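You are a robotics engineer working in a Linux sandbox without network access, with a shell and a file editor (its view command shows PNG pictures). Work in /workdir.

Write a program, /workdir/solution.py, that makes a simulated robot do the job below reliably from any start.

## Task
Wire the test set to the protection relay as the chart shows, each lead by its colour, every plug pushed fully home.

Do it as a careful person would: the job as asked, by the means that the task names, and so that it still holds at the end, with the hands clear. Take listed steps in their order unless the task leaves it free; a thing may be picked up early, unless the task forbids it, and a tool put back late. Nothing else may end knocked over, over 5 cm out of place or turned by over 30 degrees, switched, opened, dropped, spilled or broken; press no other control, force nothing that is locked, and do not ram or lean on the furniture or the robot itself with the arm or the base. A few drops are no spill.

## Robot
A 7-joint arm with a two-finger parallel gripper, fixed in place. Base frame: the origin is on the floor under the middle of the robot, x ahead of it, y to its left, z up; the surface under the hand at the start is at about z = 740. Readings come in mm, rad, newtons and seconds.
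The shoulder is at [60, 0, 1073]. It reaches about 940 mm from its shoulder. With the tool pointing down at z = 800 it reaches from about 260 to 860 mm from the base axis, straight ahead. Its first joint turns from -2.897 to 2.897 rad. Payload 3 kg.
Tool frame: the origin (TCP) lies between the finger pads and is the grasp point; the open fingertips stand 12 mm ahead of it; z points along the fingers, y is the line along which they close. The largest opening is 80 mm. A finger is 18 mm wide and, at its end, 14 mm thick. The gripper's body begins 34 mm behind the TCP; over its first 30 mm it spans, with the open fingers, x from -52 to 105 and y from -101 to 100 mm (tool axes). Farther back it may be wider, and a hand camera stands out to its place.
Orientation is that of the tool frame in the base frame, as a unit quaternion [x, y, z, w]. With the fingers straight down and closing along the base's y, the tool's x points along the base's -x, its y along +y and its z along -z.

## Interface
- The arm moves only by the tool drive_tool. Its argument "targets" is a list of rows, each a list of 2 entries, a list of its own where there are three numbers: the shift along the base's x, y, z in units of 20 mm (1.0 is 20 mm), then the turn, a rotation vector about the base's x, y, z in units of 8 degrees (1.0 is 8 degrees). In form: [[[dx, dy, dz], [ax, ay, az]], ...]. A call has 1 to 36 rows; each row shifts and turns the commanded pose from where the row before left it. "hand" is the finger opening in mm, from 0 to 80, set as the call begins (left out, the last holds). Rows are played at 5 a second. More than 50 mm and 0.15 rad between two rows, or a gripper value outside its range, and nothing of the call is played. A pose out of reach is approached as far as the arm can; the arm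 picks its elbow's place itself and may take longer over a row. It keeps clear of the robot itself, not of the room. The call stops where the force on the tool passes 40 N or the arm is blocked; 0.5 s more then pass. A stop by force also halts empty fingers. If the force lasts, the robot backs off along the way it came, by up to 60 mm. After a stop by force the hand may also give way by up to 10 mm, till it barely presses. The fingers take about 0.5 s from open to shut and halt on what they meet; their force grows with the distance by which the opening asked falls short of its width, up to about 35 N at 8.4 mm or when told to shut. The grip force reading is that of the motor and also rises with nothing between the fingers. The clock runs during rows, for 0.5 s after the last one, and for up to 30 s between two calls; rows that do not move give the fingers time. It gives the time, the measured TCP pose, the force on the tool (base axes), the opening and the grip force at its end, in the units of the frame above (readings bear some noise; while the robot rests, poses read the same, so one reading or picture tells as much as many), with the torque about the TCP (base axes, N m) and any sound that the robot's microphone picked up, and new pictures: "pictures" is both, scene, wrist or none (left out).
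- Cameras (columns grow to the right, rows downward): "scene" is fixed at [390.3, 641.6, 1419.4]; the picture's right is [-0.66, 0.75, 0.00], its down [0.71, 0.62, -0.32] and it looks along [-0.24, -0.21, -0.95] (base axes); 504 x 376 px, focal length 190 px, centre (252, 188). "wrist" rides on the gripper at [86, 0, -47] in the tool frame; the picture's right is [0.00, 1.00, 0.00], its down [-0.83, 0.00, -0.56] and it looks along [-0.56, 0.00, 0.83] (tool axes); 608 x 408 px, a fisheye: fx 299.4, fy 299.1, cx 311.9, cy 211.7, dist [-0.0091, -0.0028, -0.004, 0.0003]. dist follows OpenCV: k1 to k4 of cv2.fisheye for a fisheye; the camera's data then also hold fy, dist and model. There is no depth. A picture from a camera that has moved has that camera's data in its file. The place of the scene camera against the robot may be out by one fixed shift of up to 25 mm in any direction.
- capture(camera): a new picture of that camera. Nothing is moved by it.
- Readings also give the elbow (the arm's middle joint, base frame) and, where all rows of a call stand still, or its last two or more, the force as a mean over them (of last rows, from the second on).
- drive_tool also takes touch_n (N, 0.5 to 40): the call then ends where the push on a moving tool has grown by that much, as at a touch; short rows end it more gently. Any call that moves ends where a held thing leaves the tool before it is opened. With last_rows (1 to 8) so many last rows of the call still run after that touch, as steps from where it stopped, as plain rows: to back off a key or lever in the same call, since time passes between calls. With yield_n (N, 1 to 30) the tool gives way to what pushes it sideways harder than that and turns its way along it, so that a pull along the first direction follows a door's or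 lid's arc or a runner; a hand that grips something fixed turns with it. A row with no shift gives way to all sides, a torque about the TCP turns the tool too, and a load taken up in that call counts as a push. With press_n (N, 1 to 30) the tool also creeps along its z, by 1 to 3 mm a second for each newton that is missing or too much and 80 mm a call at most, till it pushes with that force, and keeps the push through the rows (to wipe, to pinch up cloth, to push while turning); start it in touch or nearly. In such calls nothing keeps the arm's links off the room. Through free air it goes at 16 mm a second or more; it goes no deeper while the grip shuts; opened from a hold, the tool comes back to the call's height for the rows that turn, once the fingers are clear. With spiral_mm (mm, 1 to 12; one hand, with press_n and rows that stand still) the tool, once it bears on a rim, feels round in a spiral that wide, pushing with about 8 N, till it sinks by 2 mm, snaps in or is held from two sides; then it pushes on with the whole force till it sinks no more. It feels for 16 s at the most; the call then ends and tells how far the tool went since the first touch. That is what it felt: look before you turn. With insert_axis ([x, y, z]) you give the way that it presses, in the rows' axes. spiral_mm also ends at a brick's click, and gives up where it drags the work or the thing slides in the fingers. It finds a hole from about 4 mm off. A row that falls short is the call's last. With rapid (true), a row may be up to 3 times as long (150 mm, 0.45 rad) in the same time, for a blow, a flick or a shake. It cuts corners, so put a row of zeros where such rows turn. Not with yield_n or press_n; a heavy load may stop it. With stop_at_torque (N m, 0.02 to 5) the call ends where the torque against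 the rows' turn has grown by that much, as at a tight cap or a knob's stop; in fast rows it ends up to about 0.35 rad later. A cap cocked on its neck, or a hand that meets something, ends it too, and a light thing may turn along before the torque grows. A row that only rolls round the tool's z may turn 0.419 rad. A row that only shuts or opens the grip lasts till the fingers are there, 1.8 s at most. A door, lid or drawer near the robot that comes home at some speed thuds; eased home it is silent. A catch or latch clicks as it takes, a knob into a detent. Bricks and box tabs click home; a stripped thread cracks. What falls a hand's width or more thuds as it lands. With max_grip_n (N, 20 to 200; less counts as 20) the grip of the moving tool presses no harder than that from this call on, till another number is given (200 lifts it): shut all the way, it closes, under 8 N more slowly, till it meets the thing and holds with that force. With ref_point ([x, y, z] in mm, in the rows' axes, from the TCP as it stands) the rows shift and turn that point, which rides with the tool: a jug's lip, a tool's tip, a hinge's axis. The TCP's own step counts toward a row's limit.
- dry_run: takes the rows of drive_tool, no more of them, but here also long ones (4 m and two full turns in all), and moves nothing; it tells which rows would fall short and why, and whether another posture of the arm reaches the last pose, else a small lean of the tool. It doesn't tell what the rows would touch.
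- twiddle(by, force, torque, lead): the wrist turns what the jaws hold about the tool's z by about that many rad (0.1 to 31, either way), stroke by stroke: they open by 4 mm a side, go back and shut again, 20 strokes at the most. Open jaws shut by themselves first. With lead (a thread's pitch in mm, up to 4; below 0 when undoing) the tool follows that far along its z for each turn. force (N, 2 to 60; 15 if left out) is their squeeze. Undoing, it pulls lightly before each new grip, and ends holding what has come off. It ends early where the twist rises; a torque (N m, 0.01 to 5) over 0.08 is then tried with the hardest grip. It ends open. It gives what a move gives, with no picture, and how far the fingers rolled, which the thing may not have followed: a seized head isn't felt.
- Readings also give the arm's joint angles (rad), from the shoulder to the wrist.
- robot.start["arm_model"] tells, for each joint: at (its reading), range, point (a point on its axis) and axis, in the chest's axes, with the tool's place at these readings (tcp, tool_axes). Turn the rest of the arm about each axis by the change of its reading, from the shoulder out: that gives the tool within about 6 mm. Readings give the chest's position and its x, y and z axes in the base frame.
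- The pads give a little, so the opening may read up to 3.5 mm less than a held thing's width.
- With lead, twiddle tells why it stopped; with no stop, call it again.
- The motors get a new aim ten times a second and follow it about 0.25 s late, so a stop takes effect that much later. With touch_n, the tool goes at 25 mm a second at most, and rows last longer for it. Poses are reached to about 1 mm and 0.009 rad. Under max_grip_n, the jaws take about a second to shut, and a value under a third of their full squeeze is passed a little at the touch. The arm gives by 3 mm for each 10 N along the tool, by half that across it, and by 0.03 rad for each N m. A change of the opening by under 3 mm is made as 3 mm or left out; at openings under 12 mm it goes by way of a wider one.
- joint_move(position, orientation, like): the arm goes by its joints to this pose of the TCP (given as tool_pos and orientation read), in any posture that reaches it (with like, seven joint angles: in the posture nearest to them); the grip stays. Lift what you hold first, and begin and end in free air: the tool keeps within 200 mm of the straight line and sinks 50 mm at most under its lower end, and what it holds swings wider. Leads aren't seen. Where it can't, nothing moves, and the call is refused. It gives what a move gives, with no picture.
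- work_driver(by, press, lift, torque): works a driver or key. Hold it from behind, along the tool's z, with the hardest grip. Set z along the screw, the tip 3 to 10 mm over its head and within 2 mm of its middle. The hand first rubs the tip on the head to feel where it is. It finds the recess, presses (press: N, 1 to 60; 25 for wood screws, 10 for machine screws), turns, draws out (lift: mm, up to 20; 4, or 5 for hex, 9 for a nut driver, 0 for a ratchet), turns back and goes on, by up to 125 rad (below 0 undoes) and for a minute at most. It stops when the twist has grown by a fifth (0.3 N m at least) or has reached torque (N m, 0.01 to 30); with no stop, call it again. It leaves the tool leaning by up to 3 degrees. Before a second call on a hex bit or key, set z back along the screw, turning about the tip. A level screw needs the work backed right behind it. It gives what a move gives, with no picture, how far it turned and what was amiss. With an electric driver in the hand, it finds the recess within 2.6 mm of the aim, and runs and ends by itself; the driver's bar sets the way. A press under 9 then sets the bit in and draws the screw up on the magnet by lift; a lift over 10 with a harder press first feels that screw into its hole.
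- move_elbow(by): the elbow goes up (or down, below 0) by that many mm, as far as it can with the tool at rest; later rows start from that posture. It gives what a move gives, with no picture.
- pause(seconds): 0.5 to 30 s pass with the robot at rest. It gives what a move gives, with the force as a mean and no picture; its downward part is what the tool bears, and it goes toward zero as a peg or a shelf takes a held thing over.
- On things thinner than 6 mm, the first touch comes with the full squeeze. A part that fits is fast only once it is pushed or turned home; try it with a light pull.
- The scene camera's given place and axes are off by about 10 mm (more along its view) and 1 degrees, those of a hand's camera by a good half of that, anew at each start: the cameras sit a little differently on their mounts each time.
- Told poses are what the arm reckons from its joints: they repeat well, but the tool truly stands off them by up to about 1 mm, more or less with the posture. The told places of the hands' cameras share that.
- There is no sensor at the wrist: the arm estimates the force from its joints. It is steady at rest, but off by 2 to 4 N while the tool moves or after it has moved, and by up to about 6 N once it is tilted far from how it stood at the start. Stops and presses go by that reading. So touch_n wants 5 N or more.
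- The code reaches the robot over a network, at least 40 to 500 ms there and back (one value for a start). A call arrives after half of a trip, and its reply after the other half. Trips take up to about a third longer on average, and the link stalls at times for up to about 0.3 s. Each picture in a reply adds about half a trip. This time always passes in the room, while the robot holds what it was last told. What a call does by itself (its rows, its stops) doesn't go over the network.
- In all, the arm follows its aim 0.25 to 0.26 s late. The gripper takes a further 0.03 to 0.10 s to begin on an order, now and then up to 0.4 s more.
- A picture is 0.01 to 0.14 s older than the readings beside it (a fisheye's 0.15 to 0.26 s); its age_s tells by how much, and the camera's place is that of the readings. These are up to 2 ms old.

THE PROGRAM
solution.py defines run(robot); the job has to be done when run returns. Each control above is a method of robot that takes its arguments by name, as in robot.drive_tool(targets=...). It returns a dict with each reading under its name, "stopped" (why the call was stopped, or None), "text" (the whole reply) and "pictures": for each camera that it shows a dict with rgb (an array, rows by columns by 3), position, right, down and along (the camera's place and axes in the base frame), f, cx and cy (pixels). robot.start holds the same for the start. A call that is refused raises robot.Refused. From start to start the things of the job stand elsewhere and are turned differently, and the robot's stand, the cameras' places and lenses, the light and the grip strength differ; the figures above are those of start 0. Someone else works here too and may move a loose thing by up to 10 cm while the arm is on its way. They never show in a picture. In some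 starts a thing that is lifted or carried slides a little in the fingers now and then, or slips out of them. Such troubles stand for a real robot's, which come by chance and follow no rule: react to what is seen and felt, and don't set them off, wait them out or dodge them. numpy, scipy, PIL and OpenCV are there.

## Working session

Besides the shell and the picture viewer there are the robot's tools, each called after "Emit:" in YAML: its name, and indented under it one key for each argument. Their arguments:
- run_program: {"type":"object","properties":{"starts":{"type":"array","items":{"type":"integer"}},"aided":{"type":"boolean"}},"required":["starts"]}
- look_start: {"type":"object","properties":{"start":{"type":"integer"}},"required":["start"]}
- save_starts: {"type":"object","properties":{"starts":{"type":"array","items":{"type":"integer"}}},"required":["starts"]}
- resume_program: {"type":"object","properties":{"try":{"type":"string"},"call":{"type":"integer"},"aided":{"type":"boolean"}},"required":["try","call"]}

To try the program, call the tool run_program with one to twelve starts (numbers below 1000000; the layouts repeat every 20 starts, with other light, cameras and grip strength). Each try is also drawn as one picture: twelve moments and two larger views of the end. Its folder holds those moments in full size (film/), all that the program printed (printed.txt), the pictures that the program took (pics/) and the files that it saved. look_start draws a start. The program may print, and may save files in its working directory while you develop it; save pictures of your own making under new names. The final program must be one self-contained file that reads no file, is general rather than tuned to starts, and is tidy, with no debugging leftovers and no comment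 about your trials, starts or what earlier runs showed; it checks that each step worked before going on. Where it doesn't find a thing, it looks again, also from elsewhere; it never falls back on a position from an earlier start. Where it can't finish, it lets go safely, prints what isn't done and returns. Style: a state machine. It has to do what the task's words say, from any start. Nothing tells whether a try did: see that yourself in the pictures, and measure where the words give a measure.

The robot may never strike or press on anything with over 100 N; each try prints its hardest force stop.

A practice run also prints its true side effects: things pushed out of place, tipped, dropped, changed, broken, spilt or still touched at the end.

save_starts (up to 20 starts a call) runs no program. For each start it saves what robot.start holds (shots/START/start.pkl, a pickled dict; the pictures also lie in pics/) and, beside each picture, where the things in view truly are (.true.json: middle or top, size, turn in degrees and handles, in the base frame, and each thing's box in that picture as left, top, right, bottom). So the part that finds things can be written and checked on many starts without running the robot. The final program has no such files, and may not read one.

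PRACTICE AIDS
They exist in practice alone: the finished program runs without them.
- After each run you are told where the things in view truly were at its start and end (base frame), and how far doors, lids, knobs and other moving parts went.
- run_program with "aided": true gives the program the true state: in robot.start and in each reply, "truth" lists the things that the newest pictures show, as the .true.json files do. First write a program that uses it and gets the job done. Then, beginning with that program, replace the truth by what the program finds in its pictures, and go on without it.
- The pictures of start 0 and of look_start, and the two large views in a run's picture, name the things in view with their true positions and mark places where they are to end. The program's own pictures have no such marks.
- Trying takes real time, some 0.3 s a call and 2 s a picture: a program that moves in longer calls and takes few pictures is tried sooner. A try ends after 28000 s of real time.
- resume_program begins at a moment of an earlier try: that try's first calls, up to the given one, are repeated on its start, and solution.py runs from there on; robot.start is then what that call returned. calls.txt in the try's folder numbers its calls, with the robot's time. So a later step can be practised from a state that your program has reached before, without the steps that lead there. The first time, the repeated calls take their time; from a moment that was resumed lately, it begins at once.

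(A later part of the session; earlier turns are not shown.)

```bash
cd /workdir; ls src my runs | head -80; wc -l src/*.py; cat src/a_head.py src/b_view.py src/c_cases.py
```

```text
my:
__pycache__
base.py
build.sh
cal1.pkl
cam.py
lib.py
m_scene_0.png
m_scene_12.png
m_scene_18.png
m_scene_6.png
m_wrist_0.png
m_wrist_12.png
m_wrist_18.png
m_wrist_6.png
mont.py
t.png
t1.py
t2.py
t3.py
t4.py
t5.py
t6.py
t7.py
t8.py
tile.py

runs:
002_start1
003_start1
004_start1
005_start1
006_start0
006_start2
006_start4
006_start6
007_start4
008_start12
008_start13
008_start17
008_start18
008_start4
008_start6
008_start7
008_start9

src:
a_head.py
b_view.py
c_cases.py
d_plugs.py
e_chart.py
f_grasp.py
g_arm.py
h_job.py
z_collect.py
z_dev.py
   91 src/a_head.py
   69 src/b_view.py
  118 src/c_cases.py
  270 src/d_plugs.py
   67 src/e_chart.py
  134 src/f_grasp.py
   72 src/g_arm.py
  372 src/h_job.py
   30 src/z_collect.py
   29 src/z_dev.py
 1252 total
"""Wire a current injection test set to a protection relay as its hook-up chart shows.

Lengths are in mm and angles in degrees, in the robot's base frame, unless said otherwise.
Only the hand camera is used; its true place on the hand is measured at the start.
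"""
from dataclasses import dataclass
from functools import cached_property
from itertools import combinations, permutations, product

import cv2
import numpy as np
from scipy.optimize import least_squares
from scipy.spatial.transform import Rotation

# The leads, in the order of the test set's sockets and of the chart's rows.
COLOURS = ("red", "yellow", "blue", "black", "green", "white")

# The two instruments have the same case, with a row of six sockets in its upright front.
BENCH_Z = 740.0
SOCKET_HEIGHT = 45.0
SOCKET_PITCH = 38.0
RING_RADIUS = 11.8
HOLE_RADIUS = 4.4
CASE_HALF_WIDTH = 128.0
CASE_DEPTH = 150.0
CASE_HEIGHT = 90.0

UP = np.array([0.0, 0.0, 1.0])


# ---------------------------------------------------------------- geometry

def heading(yaw):
    """The level unit vector at this angle from the base's x."""
    a = np.radians(yaw)
    return np.stack([np.cos(a), np.sin(a), np.zeros_like(a)], -1)


def bearing(v):
    return float(np.degrees(np.arctan2(v[1], v[0])))


def wrap(angle):
    return (angle + 180.0) % 360.0 - 180.0


def frame(yaw, pitch=0.0):
    """Axes (ahead, left, up) as columns; a positive pitch raises the first."""
    return Rotation.from_euler("ZY", [yaw, -pitch], degrees=True).as_matrix()


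def hand_axes(yaw, tilt):
    """Tool axes: fingers down and leaning by tilt toward yaw, the camera behind them."""
    return frame(yaw, tilt) * [-1.0, 1.0, -1.0]


def grid(*axes):
    return np.stack(np.meshgrid(*axes, indexing="ij"), -1).reshape(-1, len(axes)).astype(float)


@dataclass
class Case:
    """An instrument: the middle of its row of sockets and the way that plugs go in."""
    centre: np.ndarray
    yaw: float

    @property
    def axes(self):
        return frame(self.yaw)

    def at(self, ahead, left, up):
        return self.centre + np.stack(np.broadcast_arrays(ahead, left, up), -1) @ self.axes.T

    def socket(self, index):
        return self.at(0.0, (2.5 - index) * SOCKET_PITCH, 0.0)

    def local(self, points):
        return (points - self.centre) @ self.axes

    def corners(self, margin=0.0):
        half = CASE_HALF_WIDTH + margin
        return self.at(*grid([-margin, CASE_DEPTH + margin], [-half, half],
                             [4.0 - SOCKET_HEIGHT - margin, CASE_HEIGHT - SOCKET_HEIGHT + margin]).T)

    def distance(self, points):
        """How far the points are from the case."""
        p = self.local(points)
        out = np.stack([np.abs(p[..., 0] - CASE_DEPTH / 2) - CASE_DEPTH / 2, np.abs(p[..., 1]) - CASE_HALF_WIDTH,
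                        p[..., 2] - (CASE_HEIGHT - SOCKET_HEIGHT)], -1)
        return np.linalg.norm(np.maximum(out, 0.0), axis=-1) + np.minimum(out.max(-1), 0.0)


# ---------------------------------------------------------------- the hand camera

class View:
    """One picture of the fisheye hand camera. mount is the camera's shift and turn from its told place."""

    def __init__(self, picture, mount):
        self.rgb = np.asarray(picture["rgb"], np.float32)
        self.focal = np.array([picture["f"], picture["fy"]])
        self.middle = np.array([picture["cx"], picture["cy"]])
        self.distortion = picture["dist"]
        self.told_position = np.asarray(picture["position"], float)
        self.told_axes = Rotation.from_matrix(np.array([picture[k] for k in ("right", "down", "along")]).T).as_matrix()
        self.remount(mount)

    def remount(self, mount):
        self.position = self.told_position + self.told_axes @ mount[:3]
        self.axes = self.told_axes @ Rotation.from_rotvec(mount[3:], degrees=True).as_matrix()

    def stretch(self, angle):
        k, a = self.distortion, angle * angle
        return 1 + a * (k[0] + a * (k[1] + a * (k[2] + a * k[3])))

    def project(self, points):
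        q = (points - self.position) @ self.axes
        radius = np.hypot(q[..., 0], q[..., 1]) + 1e-9
        angle = np.arctan2(radius, q[..., 2])
        return q[..., :2] * (angle * self.stretch(np.minimum(angle, 1.4)) / radius)[..., None] * self.focal + self.middle

    def rays(self, pixels):
        m = (np.asarray(pixels, float) - self.middle) / self.focal
        bent = np.linalg.norm(m, axis=-1, keepdims=True) + 1e-9
        angle = bent
        for _ in range(4):
            angle = bent / self.stretch(angle)
        return np.concatenate([m * np.sin(angle) / bent, np.cos(angle)], -1) @ self.axes.T

    def on_level(self, pixels, z):
        """Where the pixels' rays come down to the height z."""
        rays = self.rays(pixels)
        return self.position + rays * (z - self.position[2]) / np.minimum(rays[..., 2:], -1e-3)

    def within(self, pixels):
        """Which pixels lie in the lit part of the picture."""
        size = np.array(self.rgb.shape[1::-1])
        return (np.all((pixels > 1) & (pixels < size - 2), -1)
                & (np.linalg.norm(pixels - self.middle, axis=-1) < 1.0 * self.focal[0]))

    def sample(self, image, points):
        """The values of a picture-sized array at points in space (a 2-d array of them)."""
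        uv = self.project(points).astype(np.float32)
        return cv2.remap(image, uv[..., 0], uv[..., 1], cv2.INTER_LINEAR)

    @cached_property
    def hues(self):
        """Masks of the four saturated lead colours, which hold under any of the room's lights."""
        hue, saturation, value = np.moveaxis(cv2.cvtColor(self.rgb, cv2.COLOR_RGB2HSV), -1, 0)
        lit = value > 30
        return {"red": lit & (saturation > 0.55) & ((hue < 17) | (hue > 335)),
                "yellow": lit & (saturation > 0.62) & (hue > 33) & (hue < 68),
                "green": lit & (saturation > 0.38) & (hue > 95) & (hue < 170),
                "blue": lit & (saturation > 0.40) & (hue > 195) & (hue < 250)}


def blob_centres(mask, smallest, largest):
    _, _, stats, centres = cv2.connectedComponentsWithStats(mask.astype(np.uint8))
    area = stats[1:, cv2.CC_STAT_AREA]
    return centres[1:][(area >= smallest) & (area <= largest)]


# ---------------------------------------------------------------- finding the instruments

def find_ring(view, case, index, radius):
    """The pixel in the middle of a socket's round edge, or None where that is not seen near its place."""
    angles = np.linspace(0, 2 * np.pi, 48, endpoint=False)
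    basis = np.stack([np.cos(angles), np.sin(angles), np.ones(48)], 1)
    plane = case.axes[:, 1:].T
    spokes = basis[:, :2] @ plane
    centre = case.socket(index)
    for span in (0.45 * radius, 2.0, 1.4):
        radii = radius + np.linspace(-span, span, 41)
        points = centre + spokes[:, None] * radii[:, None]
        if not view.within(view.project(points[:, -1])).all():
            return None
        colours = view.sample(view.rgb, points)
        step = np.linalg.norm(colours[:, 6:] - colours[:, :-6], axis=-1)
        weight = np.maximum(step - 0.6 * step.max(1, keepdims=True), 0) + 1e-9
        edge = weight @ radii[3:-3] / weight.sum(1)
        trust = np.ones(48)
        for _ in range(8):
            fit = np.linalg.lstsq(basis * trust[:, None], edge * trust, rcond=None)[0]
            trust = 1 / np.hypot(1, (edge - basis @ fit) / (0.2 * span))
        centre = centre + fit[:2] @ plane
    round_enough = np.mean(np.abs(edge - basis @ fit) < 0.5) > 0.75 and abs(fit[2] - radius) < 0.9
    return view.project(centre) if round_enough and np.median(step.max(1)) > 10 else None


def find_rings(view, case, white_last, reach=330.0):
    """{socket index: pixel}. The white ring hardly stands out from the panel, so its hole is taken."""
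    found = {}
    for index in range(6):
        to_camera = case.local(view.position) - case.local(case.socket(index))
        distance = np.linalg.norm(to_camera)
        if distance < reach and -to_camera[0] > 0.3 * distance:
            pixel = find_ring(view, case, index, HOLE_RADIUS if white_last and index == 5 else RING_RADIUS)
            if pixel is not None:
                found[index] = pixel
    return found


def case_through(points, indices):
    """The case whose sockets of these indices lie nearest to the points."""
    offsets = (2.5 - np.asarray(indices, float)) * SOCKET_PITCH
    left, centre = np.polyfit(offsets, np.asarray(points), 1)
    return Case(centre, wrap(bearing(left) - 90.0))


def confirm_case(view, case, white_last, needed):
    rings = find_rings(view, case, white_last, reach=700.0)
    if len(rings) < needed:
        return None
    return case_through(view.on_level(np.array(list(rings.values())), case.centre[2]), list(rings))


def find_test_set(view):
    """The test set, known by its red, yellow, blue and green rings in a row."""
    z = BENCH_Z + SOCKET_HEIGHT
    spots = {colour: view.on_level(blob_centres(mask, 8, 2500), z) for colour, mask in view.hues.items()}
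    if min(len(found) for found in spots.values()) == 0:
        return None
    for red, green in product(spots["red"], spots["green"]):
        if abs(np.linalg.norm(red - green) - 4 * SOCKET_PITCH) > 14:
            continue
        guess = case_through([red, green], [0, 4])
        if all(np.linalg.norm(spots[colour] - guess.socket(COLOURS.index(colour)), axis=1).min() < 9
               for colour in ("yellow", "blue")):
            case = confirm_case(view, guess, True, 3)
            if case:
                return case
    return None


def find_relay(view, test_set):
    """The relay, known by its six dark rings in a row."""
    grey = view.rgb.mean(-1)
    dark = grey < 0.62 * cv2.morphologyEx(grey, cv2.MORPH_CLOSE, np.ones((35, 35)))
    spots = view.on_level(blob_centres(dark, 40, 2500), test_set.centre[2])
    spots = spots[(np.linalg.norm(spots - test_set.centre, axis=1) < 700) & (test_set.distance(spots) > 15)]
    for first, last in permutations(spots, 2):
        if abs(np.linalg.norm(first - last) - 5 * SOCKET_PITCH) > 14:
            continue
        guess = case_through([first, last], [0, 5])
        if all(np.linalg.norm(spots - guess.socket(i), axis=1).min() < 7 for i in range(1, 5)):
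            case = confirm_case(view, guess, False, 4)
            if case:
                return case
    return None


def calibrate(views, cases, mount, bench=None):
    """Fit the camera's mount and both cases to the sockets in all views, and to the bench's height if that is known.

    Gives (mount, cases, error in px).
    """
    def unpack(x):
        return [Case(np.array([x[7 + 3 * i], x[8 + 3 * i], x[6]]), x[9 + 3 * i]) for i in range(2)]

    def misfit(x, sightings):
        fitted = unpack(x)
        errors = [x[:3] / 40, x[3:6] / 4, np.full(4, 0.0 if bench is None else 3 * (x[6] - SOCKET_HEIGHT - bench))]
        for view in views:
            view.remount(x[:6])
        for view, which, rings in sightings:
            errors.append((view.project(fitted[which].socket(np.array(list(rings)))) - list(rings.values())).ravel())
        return np.concatenate(errors)

    x = np.concatenate([mount, [cases[0].centre[2]]] + [[*case.centre[:2], case.yaw] for case in cases])
    for _ in range(4):
        misfit(x, [])
        sightings = [(view, which, find_rings(view, case, which == 0))
                     for view in views for which, case in enumerate(unpack(x))]
        sightings = [s for s in sightings if s[2]]
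        x = least_squares(misfit, x, args=(sightings,), loss="soft_l1", f_scale=0.4).x
    errors = misfit(x, sightings)[10:]
    enough = all(sum(which == i and len(rings) >= 3 for _, which, rings in sightings) >= 2 for i in range(2))
    return x[:6], unpack(x), float(np.sqrt(np.mean(errors ** 2))) if enough else np.inf
```

```bash
cd /workdir; cat src/d_plugs.py src/e_chart.py
```

```text
# ---------------------------------------------------------------- finding plugs and cords

BARE, HIDDEN = len(COLOURS), len(COLOURS) + 1   # pixel labels beside the leads' colours

# A plug along its axis, from its middle: round shroud, chamfered square body, conical tail.
PLUG_TIP, PLUG_SHOULDER, PLUG_REAR, PLUG_TAIL = 31.5, 11.5, -20.2, -31.5
PLUG_HALF = 6.0
CORD_RADIUS = 2.0


def prism(*sections):
    return np.array([[s, y, z] for s, outline in sections for y, z in outline])


def circle(radius):
    return radius * heading(np.arange(0.0, 360.0, 30.0))[:, :2]


def octagon(half, chamfer=2.0):
    return [p for a, b in product((-1, 1), (-1, 1))
            for p in ((a * half, b * (half - chamfer)), (a * (half - chamfer), b * half))]


PLUG_PARTS = (
    prism((PLUG_TIP, circle(3.8)), (PLUG_SHOULDER, circle(3.8))),
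    prism((PLUG_SHOULDER, octagon(PLUG_HALF)), (PLUG_REAR + 1, octagon(PLUG_HALF)), (PLUG_REAR, octagon(PLUG_HALF - 1))),
    prism((PLUG_REAR, circle(4.4)), (PLUG_TAIL, circle(2.6))),
    prism((PLUG_TAIL, circle(CORD_RADIUS)), (PLUG_TAIL - 9, circle(CORD_RADIUS))),
)


@dataclass
class Plug:
    colour: int
    centre: np.ndarray
    yaw: float
    pitch: float = 0.0
    match: float = 0.0

    @property
    def axes(self):
        return frame(self.yaw, self.pitch)

    def at(self, along):
        return self.centre + np.multiply.outer(along, self.axes[:, 0])

    def parts(self):
        axes = self.axes
        return [self.centre + part @ axes.T for part in PLUG_PARTS]

    def distance(self, points):
        """How far the points are from the plug, taken as a bar as thick as its body."""
        along = np.clip((points - self.centre) @ self.axes[:, 0], PLUG_TAIL + 6, PLUG_TIP - 6)
        return np.linalg.norm(points - self.at(along), axis=-1) - PLUG_HALF


def outline_distance(view, parts, pixels):
    """Pixel distance outside (below 0: inside) the outline of convex parts, each given by its corners."""
    nearest = np.full(len(pixels), np.inf)
    for part in parts:
        corners = view.project(part)
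        corners = corners[cv2.convexHull(corners.astype(np.float32), returnPoints=False)[:, 0]]
        edges = np.roll(corners, -1, 0) - corners
        normals = edges[:, ::-1] * [1, -1] / (np.linalg.norm(edges, axis=1, keepdims=True) + 1e-9)
        nearest = np.minimum(nearest, (pixels @ normals.T - (corners * normals).sum(1)).max(1))
    return nearest


def paint(mask, view, corners, value=1):
    """Fill the outline of a convex thing; its edges are sampled because the lens bends them."""
    share = np.linspace(0, 1, 9)[:, None]
    for a, b, c in combinations(corners, 3):
        rim = np.concatenate([a + share * (b - a), b + share * (c - b), c + share * (a - c)])
        cv2.fillPoly(mask, [np.round(view.project(rim)).astype(np.int32)], value)


def finger_parts(gap):
    """The pads and the links behind them, in the tool's frame, with a margin."""
    parts = []
    for side in (-1, 1):
        inner = gap / 2 - 1.5
        parts.append(grid([-10, 10.5], [side * inner, side * (inner + 17)], [-13, 13.5]))
        parts.append(np.concatenate([grid([-12, 12], [side * (inner + 8), side * (inner + 18)], [-2]),
                                     grid([-14, 14], [side * (inner + 12), side * (inner + 42)], [-36])]))
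    return parts


def label_pixels(view, cases, tool, gap):
    """Give each pixel the colour of the lead that it shows, or BARE (bench), or HIDDEN (hand, cases)."""
    height, width = view.rgb.shape[:2]
    hidden = (~view.within(grid(range(height), range(width))[:, ::-1])).reshape(height, width).astype(np.uint8)
    position, axes = tool
    for part in finger_parts(gap) + [grid([-20, 22], [-105, 105], [-33, -40])]:
        paint(hidden, view, position + part @ axes.T)
    for case in cases:
        paint(hidden, view, case.corners(1.0))
    paint(hidden, view, np.array([case.at(ahead, 0.0, 4.0 - SOCKET_HEIGHT)
                                  for case in cases for ahead in (8.0, CASE_DEPTH)]))
    seen = hidden == 0

    level = np.log(cv2.GaussianBlur(view.rgb, (0, 0), 0.5) + 6)
    shade = level - np.median(level[seen], 0) if seen.any() else level
    for tolerance in (0.55, 0.3):
        cast = shade - shade.mean(-1, keepdims=True)
        bench = (seen & (np.abs(cast).max(-1) < 0.06) & (np.abs(shade.mean(-1)) < tolerance)).astype(np.float32)
        weight = smooth(bench)[..., None]
        shade = level - smooth(level * bench[..., None]) / np.maximum(weight, 1e-12)

    red, green, blue = np.moveaxis(shade, -1, 0)
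    light, cool = shade.mean(-1), blue - red
    tests = {"yellow": (np.minimum(red, green) - blue > 0.42) & (light > -0.9),
             "red": red - green > 0.5,
             "green": (green - red > 0.42) & (green - blue > 0.08),
             "blue": (cool > 0.72) & (blue - green > 0.2)}
    off_fringe = cv2.dilate(np.any(list(tests.values()), 0).astype(np.uint8), np.ones((5, 5))) == 0
    tests = {"white": off_fringe & (light > 0.0) & (cool > 0.07) & (cool + 0.3 * light > 0.17),
             "black": off_fringe & (light < -0.22) & (np.clip(5 * cool, -0.1, 0.8) - light > 1.0), **tests}
    labels = np.full((height, width), BARE, np.uint8)
    labels[off_fringe & (cool > 0.14)] = HIDDEN
    for colour, test in tests.items():
        labels[test] = COLOURS.index(colour)
    labels[~seen] = HIDDEN
    return labels


def smooth(image):
    """A blur that is mostly local but reaches far where there is nothing near."""
    small = cv2.resize(image, None, fx=0.25, fy=0.25, interpolation=cv2.INTER_AREA)
    small = cv2.GaussianBlur(small, (0, 0), 3) + 0.01 * cv2.GaussianBlur(small, (0, 0), 25)
    return cv2.resize(small, image.shape[1::-1])


def labels_at(view, points):
    """The labels of the pixels that show these points."""
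    pixels = np.round(view.project(points)).astype(int)
    inside = view.within(pixels)
    pixels = np.where(inside[..., None], pixels, 0)
    return np.where(inside, view.labels[pixels[..., 1], pixels[..., 0]], HIDDEN)


def steep_labels(views, points):
    """labels_at for each view; HIDDEN where a view meets the points too flatly to tell."""
    votes = []
    for view in views:
        way = view.position - points
        votes.append(np.where(way[..., 2] > 0.6 * np.linalg.norm(way, axis=-1), labels_at(view, points), HIDDEN))
    return np.stack(votes)


def evidence_round(view, plug, margin):
    """The pixels on and round a plug that show bench or its colour, and which of them show its colour."""
    parts = plug.parts()
    corners = view.project(np.concatenate(parts))
    scale = view.focal[0] / np.linalg.norm(plug.centre - view.position)
    stride = max(1, int(scale / 1.3))
    low = np.maximum(corners.min(0) - margin * scale, 0).astype(int)
    high = np.minimum(corners.max(0) + margin * scale, view.labels.shape[::-1]).astype(int)
    pixels = grid(range(low[0], high[0], stride), range(low[1], high[1], stride))
    distance = outline_distance(view, parts, pixels) / scale
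    labels = view.labels[tuple(pixels[:, ::-1].astype(int).T)]
    known = (distance < margin) & ((labels == plug.colour) | (labels == BARE))
    share_seen = known[distance < 0].mean() if (distance < 0).any() else 0.0
    return pixels[known], (labels == plug.colour)[known].astype(float), scale, share_seen


def fit_plug(views, guess, moves, stiffness):
    """Fit a plug's outline to the views. moves: the allowed changes of (x, y, z, yaw, pitch), one a row."""
    def moved(x):
        change = x @ moves
        return Plug(guess.colour, guess.centre + change[:3], guess.yaw + change[3], guess.pitch + change[4])

    def misfit(x, evidence, blur):
        parts = moved(x).parts()
        errors = [np.clip(0.5 - outline_distance(view, parts, pixels) / (blur * scale), 0, 1) - own
                  for view, (pixels, own, scale, _) in zip(views, evidence)]
        return np.concatenate(errors + [x * stiffness])

    x = np.zeros(len(moves))
    for margin, blur in ((6.0, 4.0), (3.0, 1.5)):
        evidence = [evidence_round(view, moved(x), margin) for view in views]
        step = least_squares(lambda dx: misfit(x + dx - 1, evidence, blur), np.ones(len(x)),
                             diff_step=0.05, xtol=0.01, ftol=1e-3, max_nfev=15)
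        x = x + step.x - 1
    plug = moved(x)
    plug.match = outline_match(views, plug)
    return plug


def outline_match(views, plug):
    """The overlap (0 to 1) of a plug's outline with its colour, lessened where little of it is seen."""
    both = either = 0.0
    shares = []
    for view in views:
        pixels, own, scale, share_seen = evidence_round(view, plug, 3.0)
        inside = outline_distance(view, plug.parts(), pixels) < 0
        both += (inside * own).sum()
        either += np.maximum(inside, own).sum()
        shares.append(share_seen)
    return both / max(either, 1.0) * min(1.0, max(shares) / 0.6)


def plug_pattern():
    """Places (along, across) on a plug seen from above, and just beside it, with their weights."""
    places = grid(np.arange(-42.0, 41.0, 2.0), np.arange(-11.0, 11.1, 2.0))
    along, across = places[:, 0], np.abs(places[:, 1])
    radius = np.select([along > PLUG_TIP, along > PLUG_SHOULDER, along > PLUG_REAR, along > PLUG_TAIL],
                       [-9.0, 3.8, PLUG_HALF, 3.3], CORD_RADIUS)
    on = across < radius
    beside = (across > radius + 2.5) & (across < np.maximum(radius, 0) + 7) & (np.abs(along - PLUG_TIP) > 3)
    return places[on], places[beside]


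def plug_guesses(views, colour, region, cell=2.0):
    """Poses at which a plug of this colour may lie. region: a 2-d array of points at a lying plug's height."""
    votes = steep_labels(views, region)
    bare = (votes == BARE).any(0)
    own = (votes == colour).any(0) & ~bare
    covered = ~own & ~bare
    density = cv2.GaussianBlur(own.astype(np.float32), (0, 0), 5 / cell)
    amid_bench = cv2.GaussianBlur(bare.astype(np.float32), (0, 0), 14 / cell) > 0.25
    cores = amid_bench & (density > 0.4) & (density == cv2.dilate(density, np.ones((9, 9))))
    on, beside = plug_pattern()
    yaws = np.arange(0.0, 360.0, 7.5)
    turns = np.stack([heading(yaws)[:, :2], heading(yaws + 90)[:, :2]], 1)
    shifts = grid(range(-7, 8), range(-7, 8)).astype(int)
    filled, own = np.pad(own + 0.5 * covered, 40), np.pad(own, 40)
    row_way = bearing(region[1, 0] - region[0, 0])

    def mean_over(image, cells, places):
        offsets = np.round(places @ turns / cell).astype(int)
        return image[cells[:, None, None, 0] + offsets[..., 0], cells[:, None, None, 1] + offsets[..., 1]].mean(-1)

    guesses = []
    for core in np.argwhere(cores)[np.argsort(-density[cores])[:10]]:
        cells = core + shifts + 40
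        cells = cells[filled[cells[:, 0], cells[:, 1]] > 0]
        score = mean_over(filled, cells, on) - 0.8 * mean_over(own, cells, beside)
        best, turn = np.unravel_index(score.argmax(), score.shape)
        if score[best, turn] > 0.5:
            row, column = np.clip(cells[best] - 40, 0, np.array(region.shape[:2]) - 1)
            guesses.append(Plug(colour, region[row, column], wrap(row_way + yaws[turn]), match=score[best, turn]))
    return distinct(guesses)


def distinct(plugs):
    kept = []
    for plug in sorted(plugs, key=lambda p: -p.match):
        if all(other.distance(plug.at(-4.0)) > 2 for other in kept):
            kept.append(plug)
    return kept


def settle_plug(views, guess):
    """The best fit of a lying plug near the guess, pointing either way."""
    views = sorted((v for v in views if evidence_round(v, guess, 1.0)[3] > 0.3),
                   key=lambda v: np.linalg.norm(v.position - guess.centre))[:2]
    if not views:
        return Plug(guess.colour, guess.centre, guess.yaw)
    turned = Plug(guess.colour, guess.at(PLUG_SHOULDER + PLUG_REAR), wrap(guess.yaw + 180), -guess.pitch)
    moves = np.eye(5) if len(views) > 1 else np.eye(5)[[0, 1, 3]]
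    stiffness = [0.02, 0.02, 0.5, 0.02, 0.4] if len(views) > 1 else 0.02
    return max((fit_plug(views, g, moves, stiffness) for g in (guess, turned)), key=lambda p: p.match)


def find_plugs(views, colour, region):
    """The plugs of this colour that lie in the region, the clearest first."""
    fitted = [settle_plug(views, guess) for guess in plug_guesses(views, colour, region)[:4]]
    return distinct([plug for plug in fitted if plug.match > 0.6])


# ---------------------------------------------------------------- reading the chart

def glyph(patch):
    """The dark figure nearest the middle of a light patch, centred and brought to one height; None if there is none."""
    paper = cv2.morphologyEx(patch, cv2.MORPH_CLOSE, np.ones((21, 21)))
    ink = 1 - patch / np.maximum(paper, 1)
    count, labels, stats, centres = cv2.connectedComponentsWithStats((ink > max(0.25, 0.5 * ink.max())).astype(np.uint8))
    tall = [i for i in range(1, count) if 0.3 < stats[i, 3] / len(patch) < 0.9]
    if not tall:
        return None
    left, top, width, height, _ = stats[min(tall, key=lambda i: np.linalg.norm(centres[i] - np.array(patch.shape[::-1]) / 2))]
    scale = 24 / height
    warp = np.array([[scale, 0, 14 - scale * (left + width / 2)], [0, scale, 14 - scale * (top + height / 2)]])
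    figure = cv2.GaussianBlur(cv2.warpAffine(ink, warp, (28, 28)), (0, 0), 1.0).ravel()
    figure -= figure.mean()
    return figure / np.linalg.norm(figure)


def relay_numerals(view, relay):
    """The figures printed over the relay's six sockets."""
    up, left = np.meshgrid(np.linspace(36, 13, 64), np.linspace(12, -12, 64), indexing="ij")
    return [glyph(view.sample(view.rgb, relay.at(0.0, left + (2.5 - i) * SOCKET_PITCH, up)).mean(-1))
            for i in range(6)]


def chart_numerals(view, yaw):
    """The figures in the chart's relay column, row by row, or None where the chart is not found."""
    across, up = np.meshgrid(np.linspace(1, -1, 1000), np.linspace(0.7, -0.7, 700))
    points = view.position + np.stack([np.ones_like(up), across, up], -1) @ frame(yaw, -20.0).T
    grey = view.sample(view.rgb, points).mean(-1)
    bars = [coloured_bars(view.sample(view.hues[c].astype(np.float32), points) > 0.5) for c in view.hues]
    rows = [COLOURS.index(c) for c in view.hues]
    sheet = np.array([(x, 40 * (row + y)) for row in rows for x, y in ((0, -0.4), (200, -0.4), (200, 0.4), (0, 0.4))])
    for found in product(*bars):
        corners = np.concatenate(found)
        mapping, _ = cv2.findHomography(sheet, corners)
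        if mapping is None or np.abs(cv2.perspectiveTransform(sheet[None], mapping)[0] - corners).max() > 7:
            continue
        patches = []
        for row in range(6):
            x, y = np.meshgrid(np.linspace(215, 285, 130), 40 * (row + np.linspace(-0.6, 0.6, 64)))
            uv = cv2.perspectiveTransform(np.stack([x, y], -1), mapping).astype(np.float32)
            patches.append(cv2.remap(grey, uv[..., 0], uv[..., 1], cv2.INTER_LINEAR))
        return [glyph(patch) for patch in patches]
    return None


def coloured_bars(mask):
    """The corners (clockwise from the top left) of the long level bars in a mask."""
    mask = cv2.morphologyEx(mask.astype(np.uint8), cv2.MORPH_CLOSE, np.ones((3, 41)))
    bars = []
    for contour in cv2.findContours(mask, cv2.RETR_EXTERNAL, cv2.CHAIN_APPROX_NONE)[0]:
        points = contour[:, 0].astype(float)
        if np.ptp(points[:, 0]) > 90 and np.ptp(points[:, 0]) > 2.5 * np.ptp(points[:, 1]):
            bars.append(points[np.argmax(points @ np.array([[-1, 1, 1, -1], [-1, -1, 1, 1]]), 0)])
    return sorted(bars, key=lambda bar: bar[0, 0] - bar[1, 0])[:4]


def match_numerals(chart, relay):
    """For each row of the chart the relay socket that bears the same figure; None if any is in doubt."""
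    if chart is None or any(figure is None for figure in chart + relay):
        return None
    likeness = np.array(chart) @ np.array(relay).T
    sockets = likeness.argmax(1)
    return sockets.tolist() if len(set(sockets)) == 6 and likeness.max(1).min() > 0.6 else None
```

```bash
cd /workdir; cat src/f_grasp.py src/g_arm.py
```

```text
# ---------------------------------------------------------------- choosing a grip

CAMERA_PLACE = np.array([86.3, 0.0, -47.3])     # in the tool's frame
TILT = 12.0             # the usual lean: lifts the hand's front over the cases, keeps the camera off the bench
YAW_LIMIT = 95.0        # how far the hand may turn from facing the cases
HOME_DEPTH = 13.5       # from the panel to the middle of a plug that is fully home
HAND_BODY = np.concatenate([
    grid([-24, 0, 24], np.linspace(-101, 101, 21), [-34]),
    grid([-30, 30], np.linspace(-101, 101, 11), [-60, -90]),
    grid([-52], [-30, 0, 30], [-55, -90]),
    grid([72, 96], [-18, 0, 18], [-40]), grid([106], [-18, 0, 18], [-54, -75])])


def fingertip_drop(tilt):
    """How far the fingers' lowest edge lies under the TCP."""
    return 12 * np.cos(np.radians(tilt)) + 9 * abs(np.sin(np.radians(tilt)))


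def finger_points(gap):
    """Points on the outside of both fingers, in the tool's frame."""
    one = np.concatenate([grid([-9, 0, 9], [0, 7, 14], [12, 0]), grid([-10, 10], [12, 26], [-16]),
                          grid([-11, 11], [20, 38], [-30])]) + [0, gap / 2, 0]
    return np.concatenate([one, one * [1, -1, 1]])


def seated_plug(colour, case, index):
    return Plug(colour, case.socket(index) - HOME_DEPTH * heading(case.yaw), case.yaw)


@dataclass
class Grip:
    plug: Plug
    along: float            # where on the plug, from its middle
    yaw: float
    tilt: float
    gap: float
    position: np.ndarray    # of the TCP
    cost: float
    direct: bool            # fit to put the plug in with; otherwise it only serves to move it
    pull_back: float = 0.0  # how far to draw the plug out from under cords before lifting it

    @property
    def axes(self):
        return hand_axes(self.yaw, self.tilt)


class Clutter:
    """What lies on the bench and sticks out of the cases, as far as the hand has to mind it."""

    def __init__(self, views, loose, seated, cases, bench):
        self.views, self.loose, self.seated, self.cases, self.bench = views, loose, seated, cases, bench
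        self.facing = cases[0].yaw + wrap(cases[1].yaw - cases[0].yaw) / 2

    def cord_heights(self, places, without=None):
        """For places on the bench, the lowest height at which a lead may be over each; inf if there is none."""
        heights = np.array([2.0, 6.0, 10.0, 14.0, 19.0, 24.0, 30.0, 36.0, 42.0])
        points = places[:, None] * [1, 1, 0] + np.outer(self.bench + heights, UP)
        votes = steep_labels(self.views, points)
        if without is not None:
            for view, vote in zip(self.views, votes):
                mine = vote == without.colour
                margin = 2.0 * view.focal[0] / np.linalg.norm(view.position - without.centre)
                mine[mine] = outline_distance(view, without.parts(), view.project(points[mine])) < margin
                vote[mine] = HIDDEN
        taken = (votes < BARE).any(0) & ~(votes == BARE).any(0)
        return np.where(taken, heights, np.inf).min(1)

    def clearance(self, position, axes, gap, without=None):
        """How far the hand, coming straight down to this pose, stays from the cases and from plugs."""
        points = position + np.concatenate([HAND_BODY, finger_points(gap)]) @ axes.T
        room = min(case.distance(points).min() for case in self.cases) - 2.0
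        for plug in self.seated + self.loose:
            if np.linalg.norm(plug.centre - position) < 170 and not same_plug(plug, without):
                raised = points.copy()
                raised[:, 2] = np.maximum(points[:, 2], plug.centre[2])
                room = min(room, plug.distance(raised).min())
        return room

    def grips(self, plug):
        """The ways to take hold of a lying plug, the best first."""
        places = plug.centre + grid(np.arange(-62.0, 47.0, 2.0), np.arange(-37.0, 38.0, 2.0), [0]) @ frame(plug.yaw).T
        heights = self.cord_heights(places, plug)
        cords, heights = places[np.isfinite(heights)], heights[np.isfinite(heights)]
        on_plug = (cords - plug.centre) @ frame(plug.yaw)
        across_plug = on_plug[(np.abs(on_plug[:, 1]) < 5) & (on_plug[:, 0] < PLUG_TIP + 3), 0]
        found = []
        for along, backward, skew, tilt in product((-10, -13, -7, -4, -1, 4, -18, -26, -34, 21), (False, True),
                                                   (0, -8, 8, -16, 16, -25, 25), (TILT, 20.0)):
            yaw = wrap(plug.yaw + skew + 180 * backward)
            if abs(wrap(yaw - self.facing)) > YAW_LIMIT or wrap(yaw - bearing(plug.centre)) < -110:
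                continue
            direct = -13 <= along <= -1 and not backward
            width = 2 * PLUG_HALF if -29 < along < 20 else 8.0
            gap = width / np.cos(np.radians(skew)) + 20 * np.tan(np.radians(abs(skew))) + 8
            axes = hand_axes(yaw, tilt)
            centre = plug.at(float(along))
            z = max(self.bench, centre[2] - PLUG_HALF - 3) + fingertip_drop(tilt) + 0.8
            position = centre + axes[:, 2] * (z - centre[2]) / axes[2, 2]
            room = self.clearance(position, axes, gap, plug)
            if room < 0.5:
                continue
            x, y = np.abs((cords - centre) @ frame(yaw))[:, :2].T
            between = (x < 10.5) & (y < gap / 2 + 0.5)
            under = (x < 10.5) & (y < gap / 2 + 14) & ~between
            cost = (0.5 * between.sum() + np.where(heights[under] > 8, 0.10, 0.04).sum() + max(0.0, 4 - room)
                    + 0.08 * abs(skew) + 0.1 * (tilt - TILT)
                    + (0.15 * abs(along + 9) if direct else 9 + 2 * (width < 10) + 0.05 * abs(along + 4)))
            ahead = across_plug[across_plug > along]
            pull_back = PLUG_TIP + 8 - ahead.min() if len(ahead) > 2 and not backward else 0.0
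            found.append(Grip(plug, along, yaw, tilt, gap, position, cost + 0.03 * pull_back, direct, pull_back))
        return sorted(found, key=lambda grip: grip.cost)

    def free_place(self, near, yaw, without=None, tether=None):
        """A spot in front of the cases where a plug can lie clear of others. tether: where its cord is fixed."""
        middle = Case((self.cases[0].centre + self.cases[1].centre) / 2, self.facing)
        spots = middle.at(*grid(np.arange(-230.0, -99.0, 13.0), np.arange(-350.0, 351.0, 14.0), [0]).T)
        spots[:, 2] = self.bench + PLUG_HALF
        cost = 0.03 * np.linalg.norm(spots - near, axis=1)
        if tether is not None:
            cost += 0.3 * np.maximum(np.linalg.norm(spots - tether, axis=1) - 300, 0)
        footprint = grid(np.arange(-27.0, 34.0, 3.0), np.arange(-24.0, 25.0, 3.0), [0]) @ frame(yaw).T
        nearest = np.argsort(cost)[:150]
        for i in nearest:
            cost[i] += 0.15 * np.isfinite(self.cord_heights(spots[i] + footprint, without)).sum()
            cost[i] += 50 * (self.clearance(spots[i] + 9 * UP, hand_axes(yaw, TILT), 26.0, without) < 4)
            cost[i] += sum(30 * (plug.distance(spots[i] + footprint).min() < 0)
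                           for plug in self.loose if not same_plug(plug, without))
        return spots[nearest[cost[nearest].argmin()]]


def same_plug(one, other):
    return other is not None and one.colour == other.colour and np.linalg.norm(one.centre - other.centre) < 11


# ---------------------------------------------------------------- the arm

STILL = [[0.0, 0.0, 0.0], [0.0, 0.0, 0.0]]


class Arm:
    """Straight moves of the tool through given poses, and the newest readings."""

    def __init__(self, robot):
        self.robot = robot
        self.reply = robot.start

    @property
    def position(self):
        return np.array(self.reply["tool_pos"], float)

    @property
    def axes(self):
        return Rotation.from_quat(self.reply["orientation"]).as_matrix()

    @property
    def gap(self):
        return self.reply["finger_gap"]

    def drive(self, rows, **options):
        self.reply = self.robot.drive_tool(targets=rows, **options)
        return not self.reply["stopped"]

    def rows_to(self, poses, step):
        position, axes, rows = self.position, self.axes, []
        for goal, goal_axes in poses:
            goal_axes = axes if goal_axes is None else goal_axes
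            shift = goal - position
            turn = Rotation.from_matrix(goal_axes @ axes.T).as_rotvec(degrees=True)
            count = int(np.ceil(max(np.linalg.norm(shift) / step, np.linalg.norm(turn) / 7.5, 1)))
            rows += [[(shift / count / 20).tolist(), (turn / count / 8).tolist()]] * count
            position, axes = goal, goal_axes
        return rows

    def move(self, *poses, step=40.0, settle=0, **options):
        """Go through the poses (position, axes or None) at step mm a row. True if the tool got there."""
        rows = self.rows_to(poses, step) + [STILL] * settle
        while len(rows) > 36:
            if not self.drive(rows[:30], **{k: v for k, v in options.items() if k != "pictures"}):
                return False
            rows = rows[30:]
        return self.drive(rows, **options) and np.linalg.norm(self.position - poses[-1][0]) < 4

    def swing_to(self, position, axes):
        """Go by the joints, in free air, into the posture with the elbow up."""
        turn = np.radians(bearing(position))
        roll = np.radians(-wrap(bearing(axes[:, 1]) - 90 - bearing(position)))
        try:
            self.reply = self.robot.joint_move(position=position.tolist(), like=[turn, 0.3, 0.0, 2.1, 0.0, 0.7, roll],
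                                               orientation=Rotation.from_matrix(axes).as_quat().tolist())
        except self.robot.Refused:
            self.move((position, axes))

    def elbow_astray(self):
        joints = self.reply["joint angles"]
        return abs(joints[2]) > 0.7 or abs(wrap(np.degrees(joints[0]) - bearing(self.position))) > 40

    def set_gap(self, gap):
        self.drive([STILL] * 2, hand=gap)

    def picture_from(self, *poses, **options):
        self.move(*poses, settle=2, pictures="wrist", **options)
        if self.reply["stopped"] or "wrist" not in (self.reply.get("pictures") or {}):
            self.reply = {**self.reply, **self.robot.capture(camera="wrist")}
        return self.reply["pictures"]["wrist"]
```

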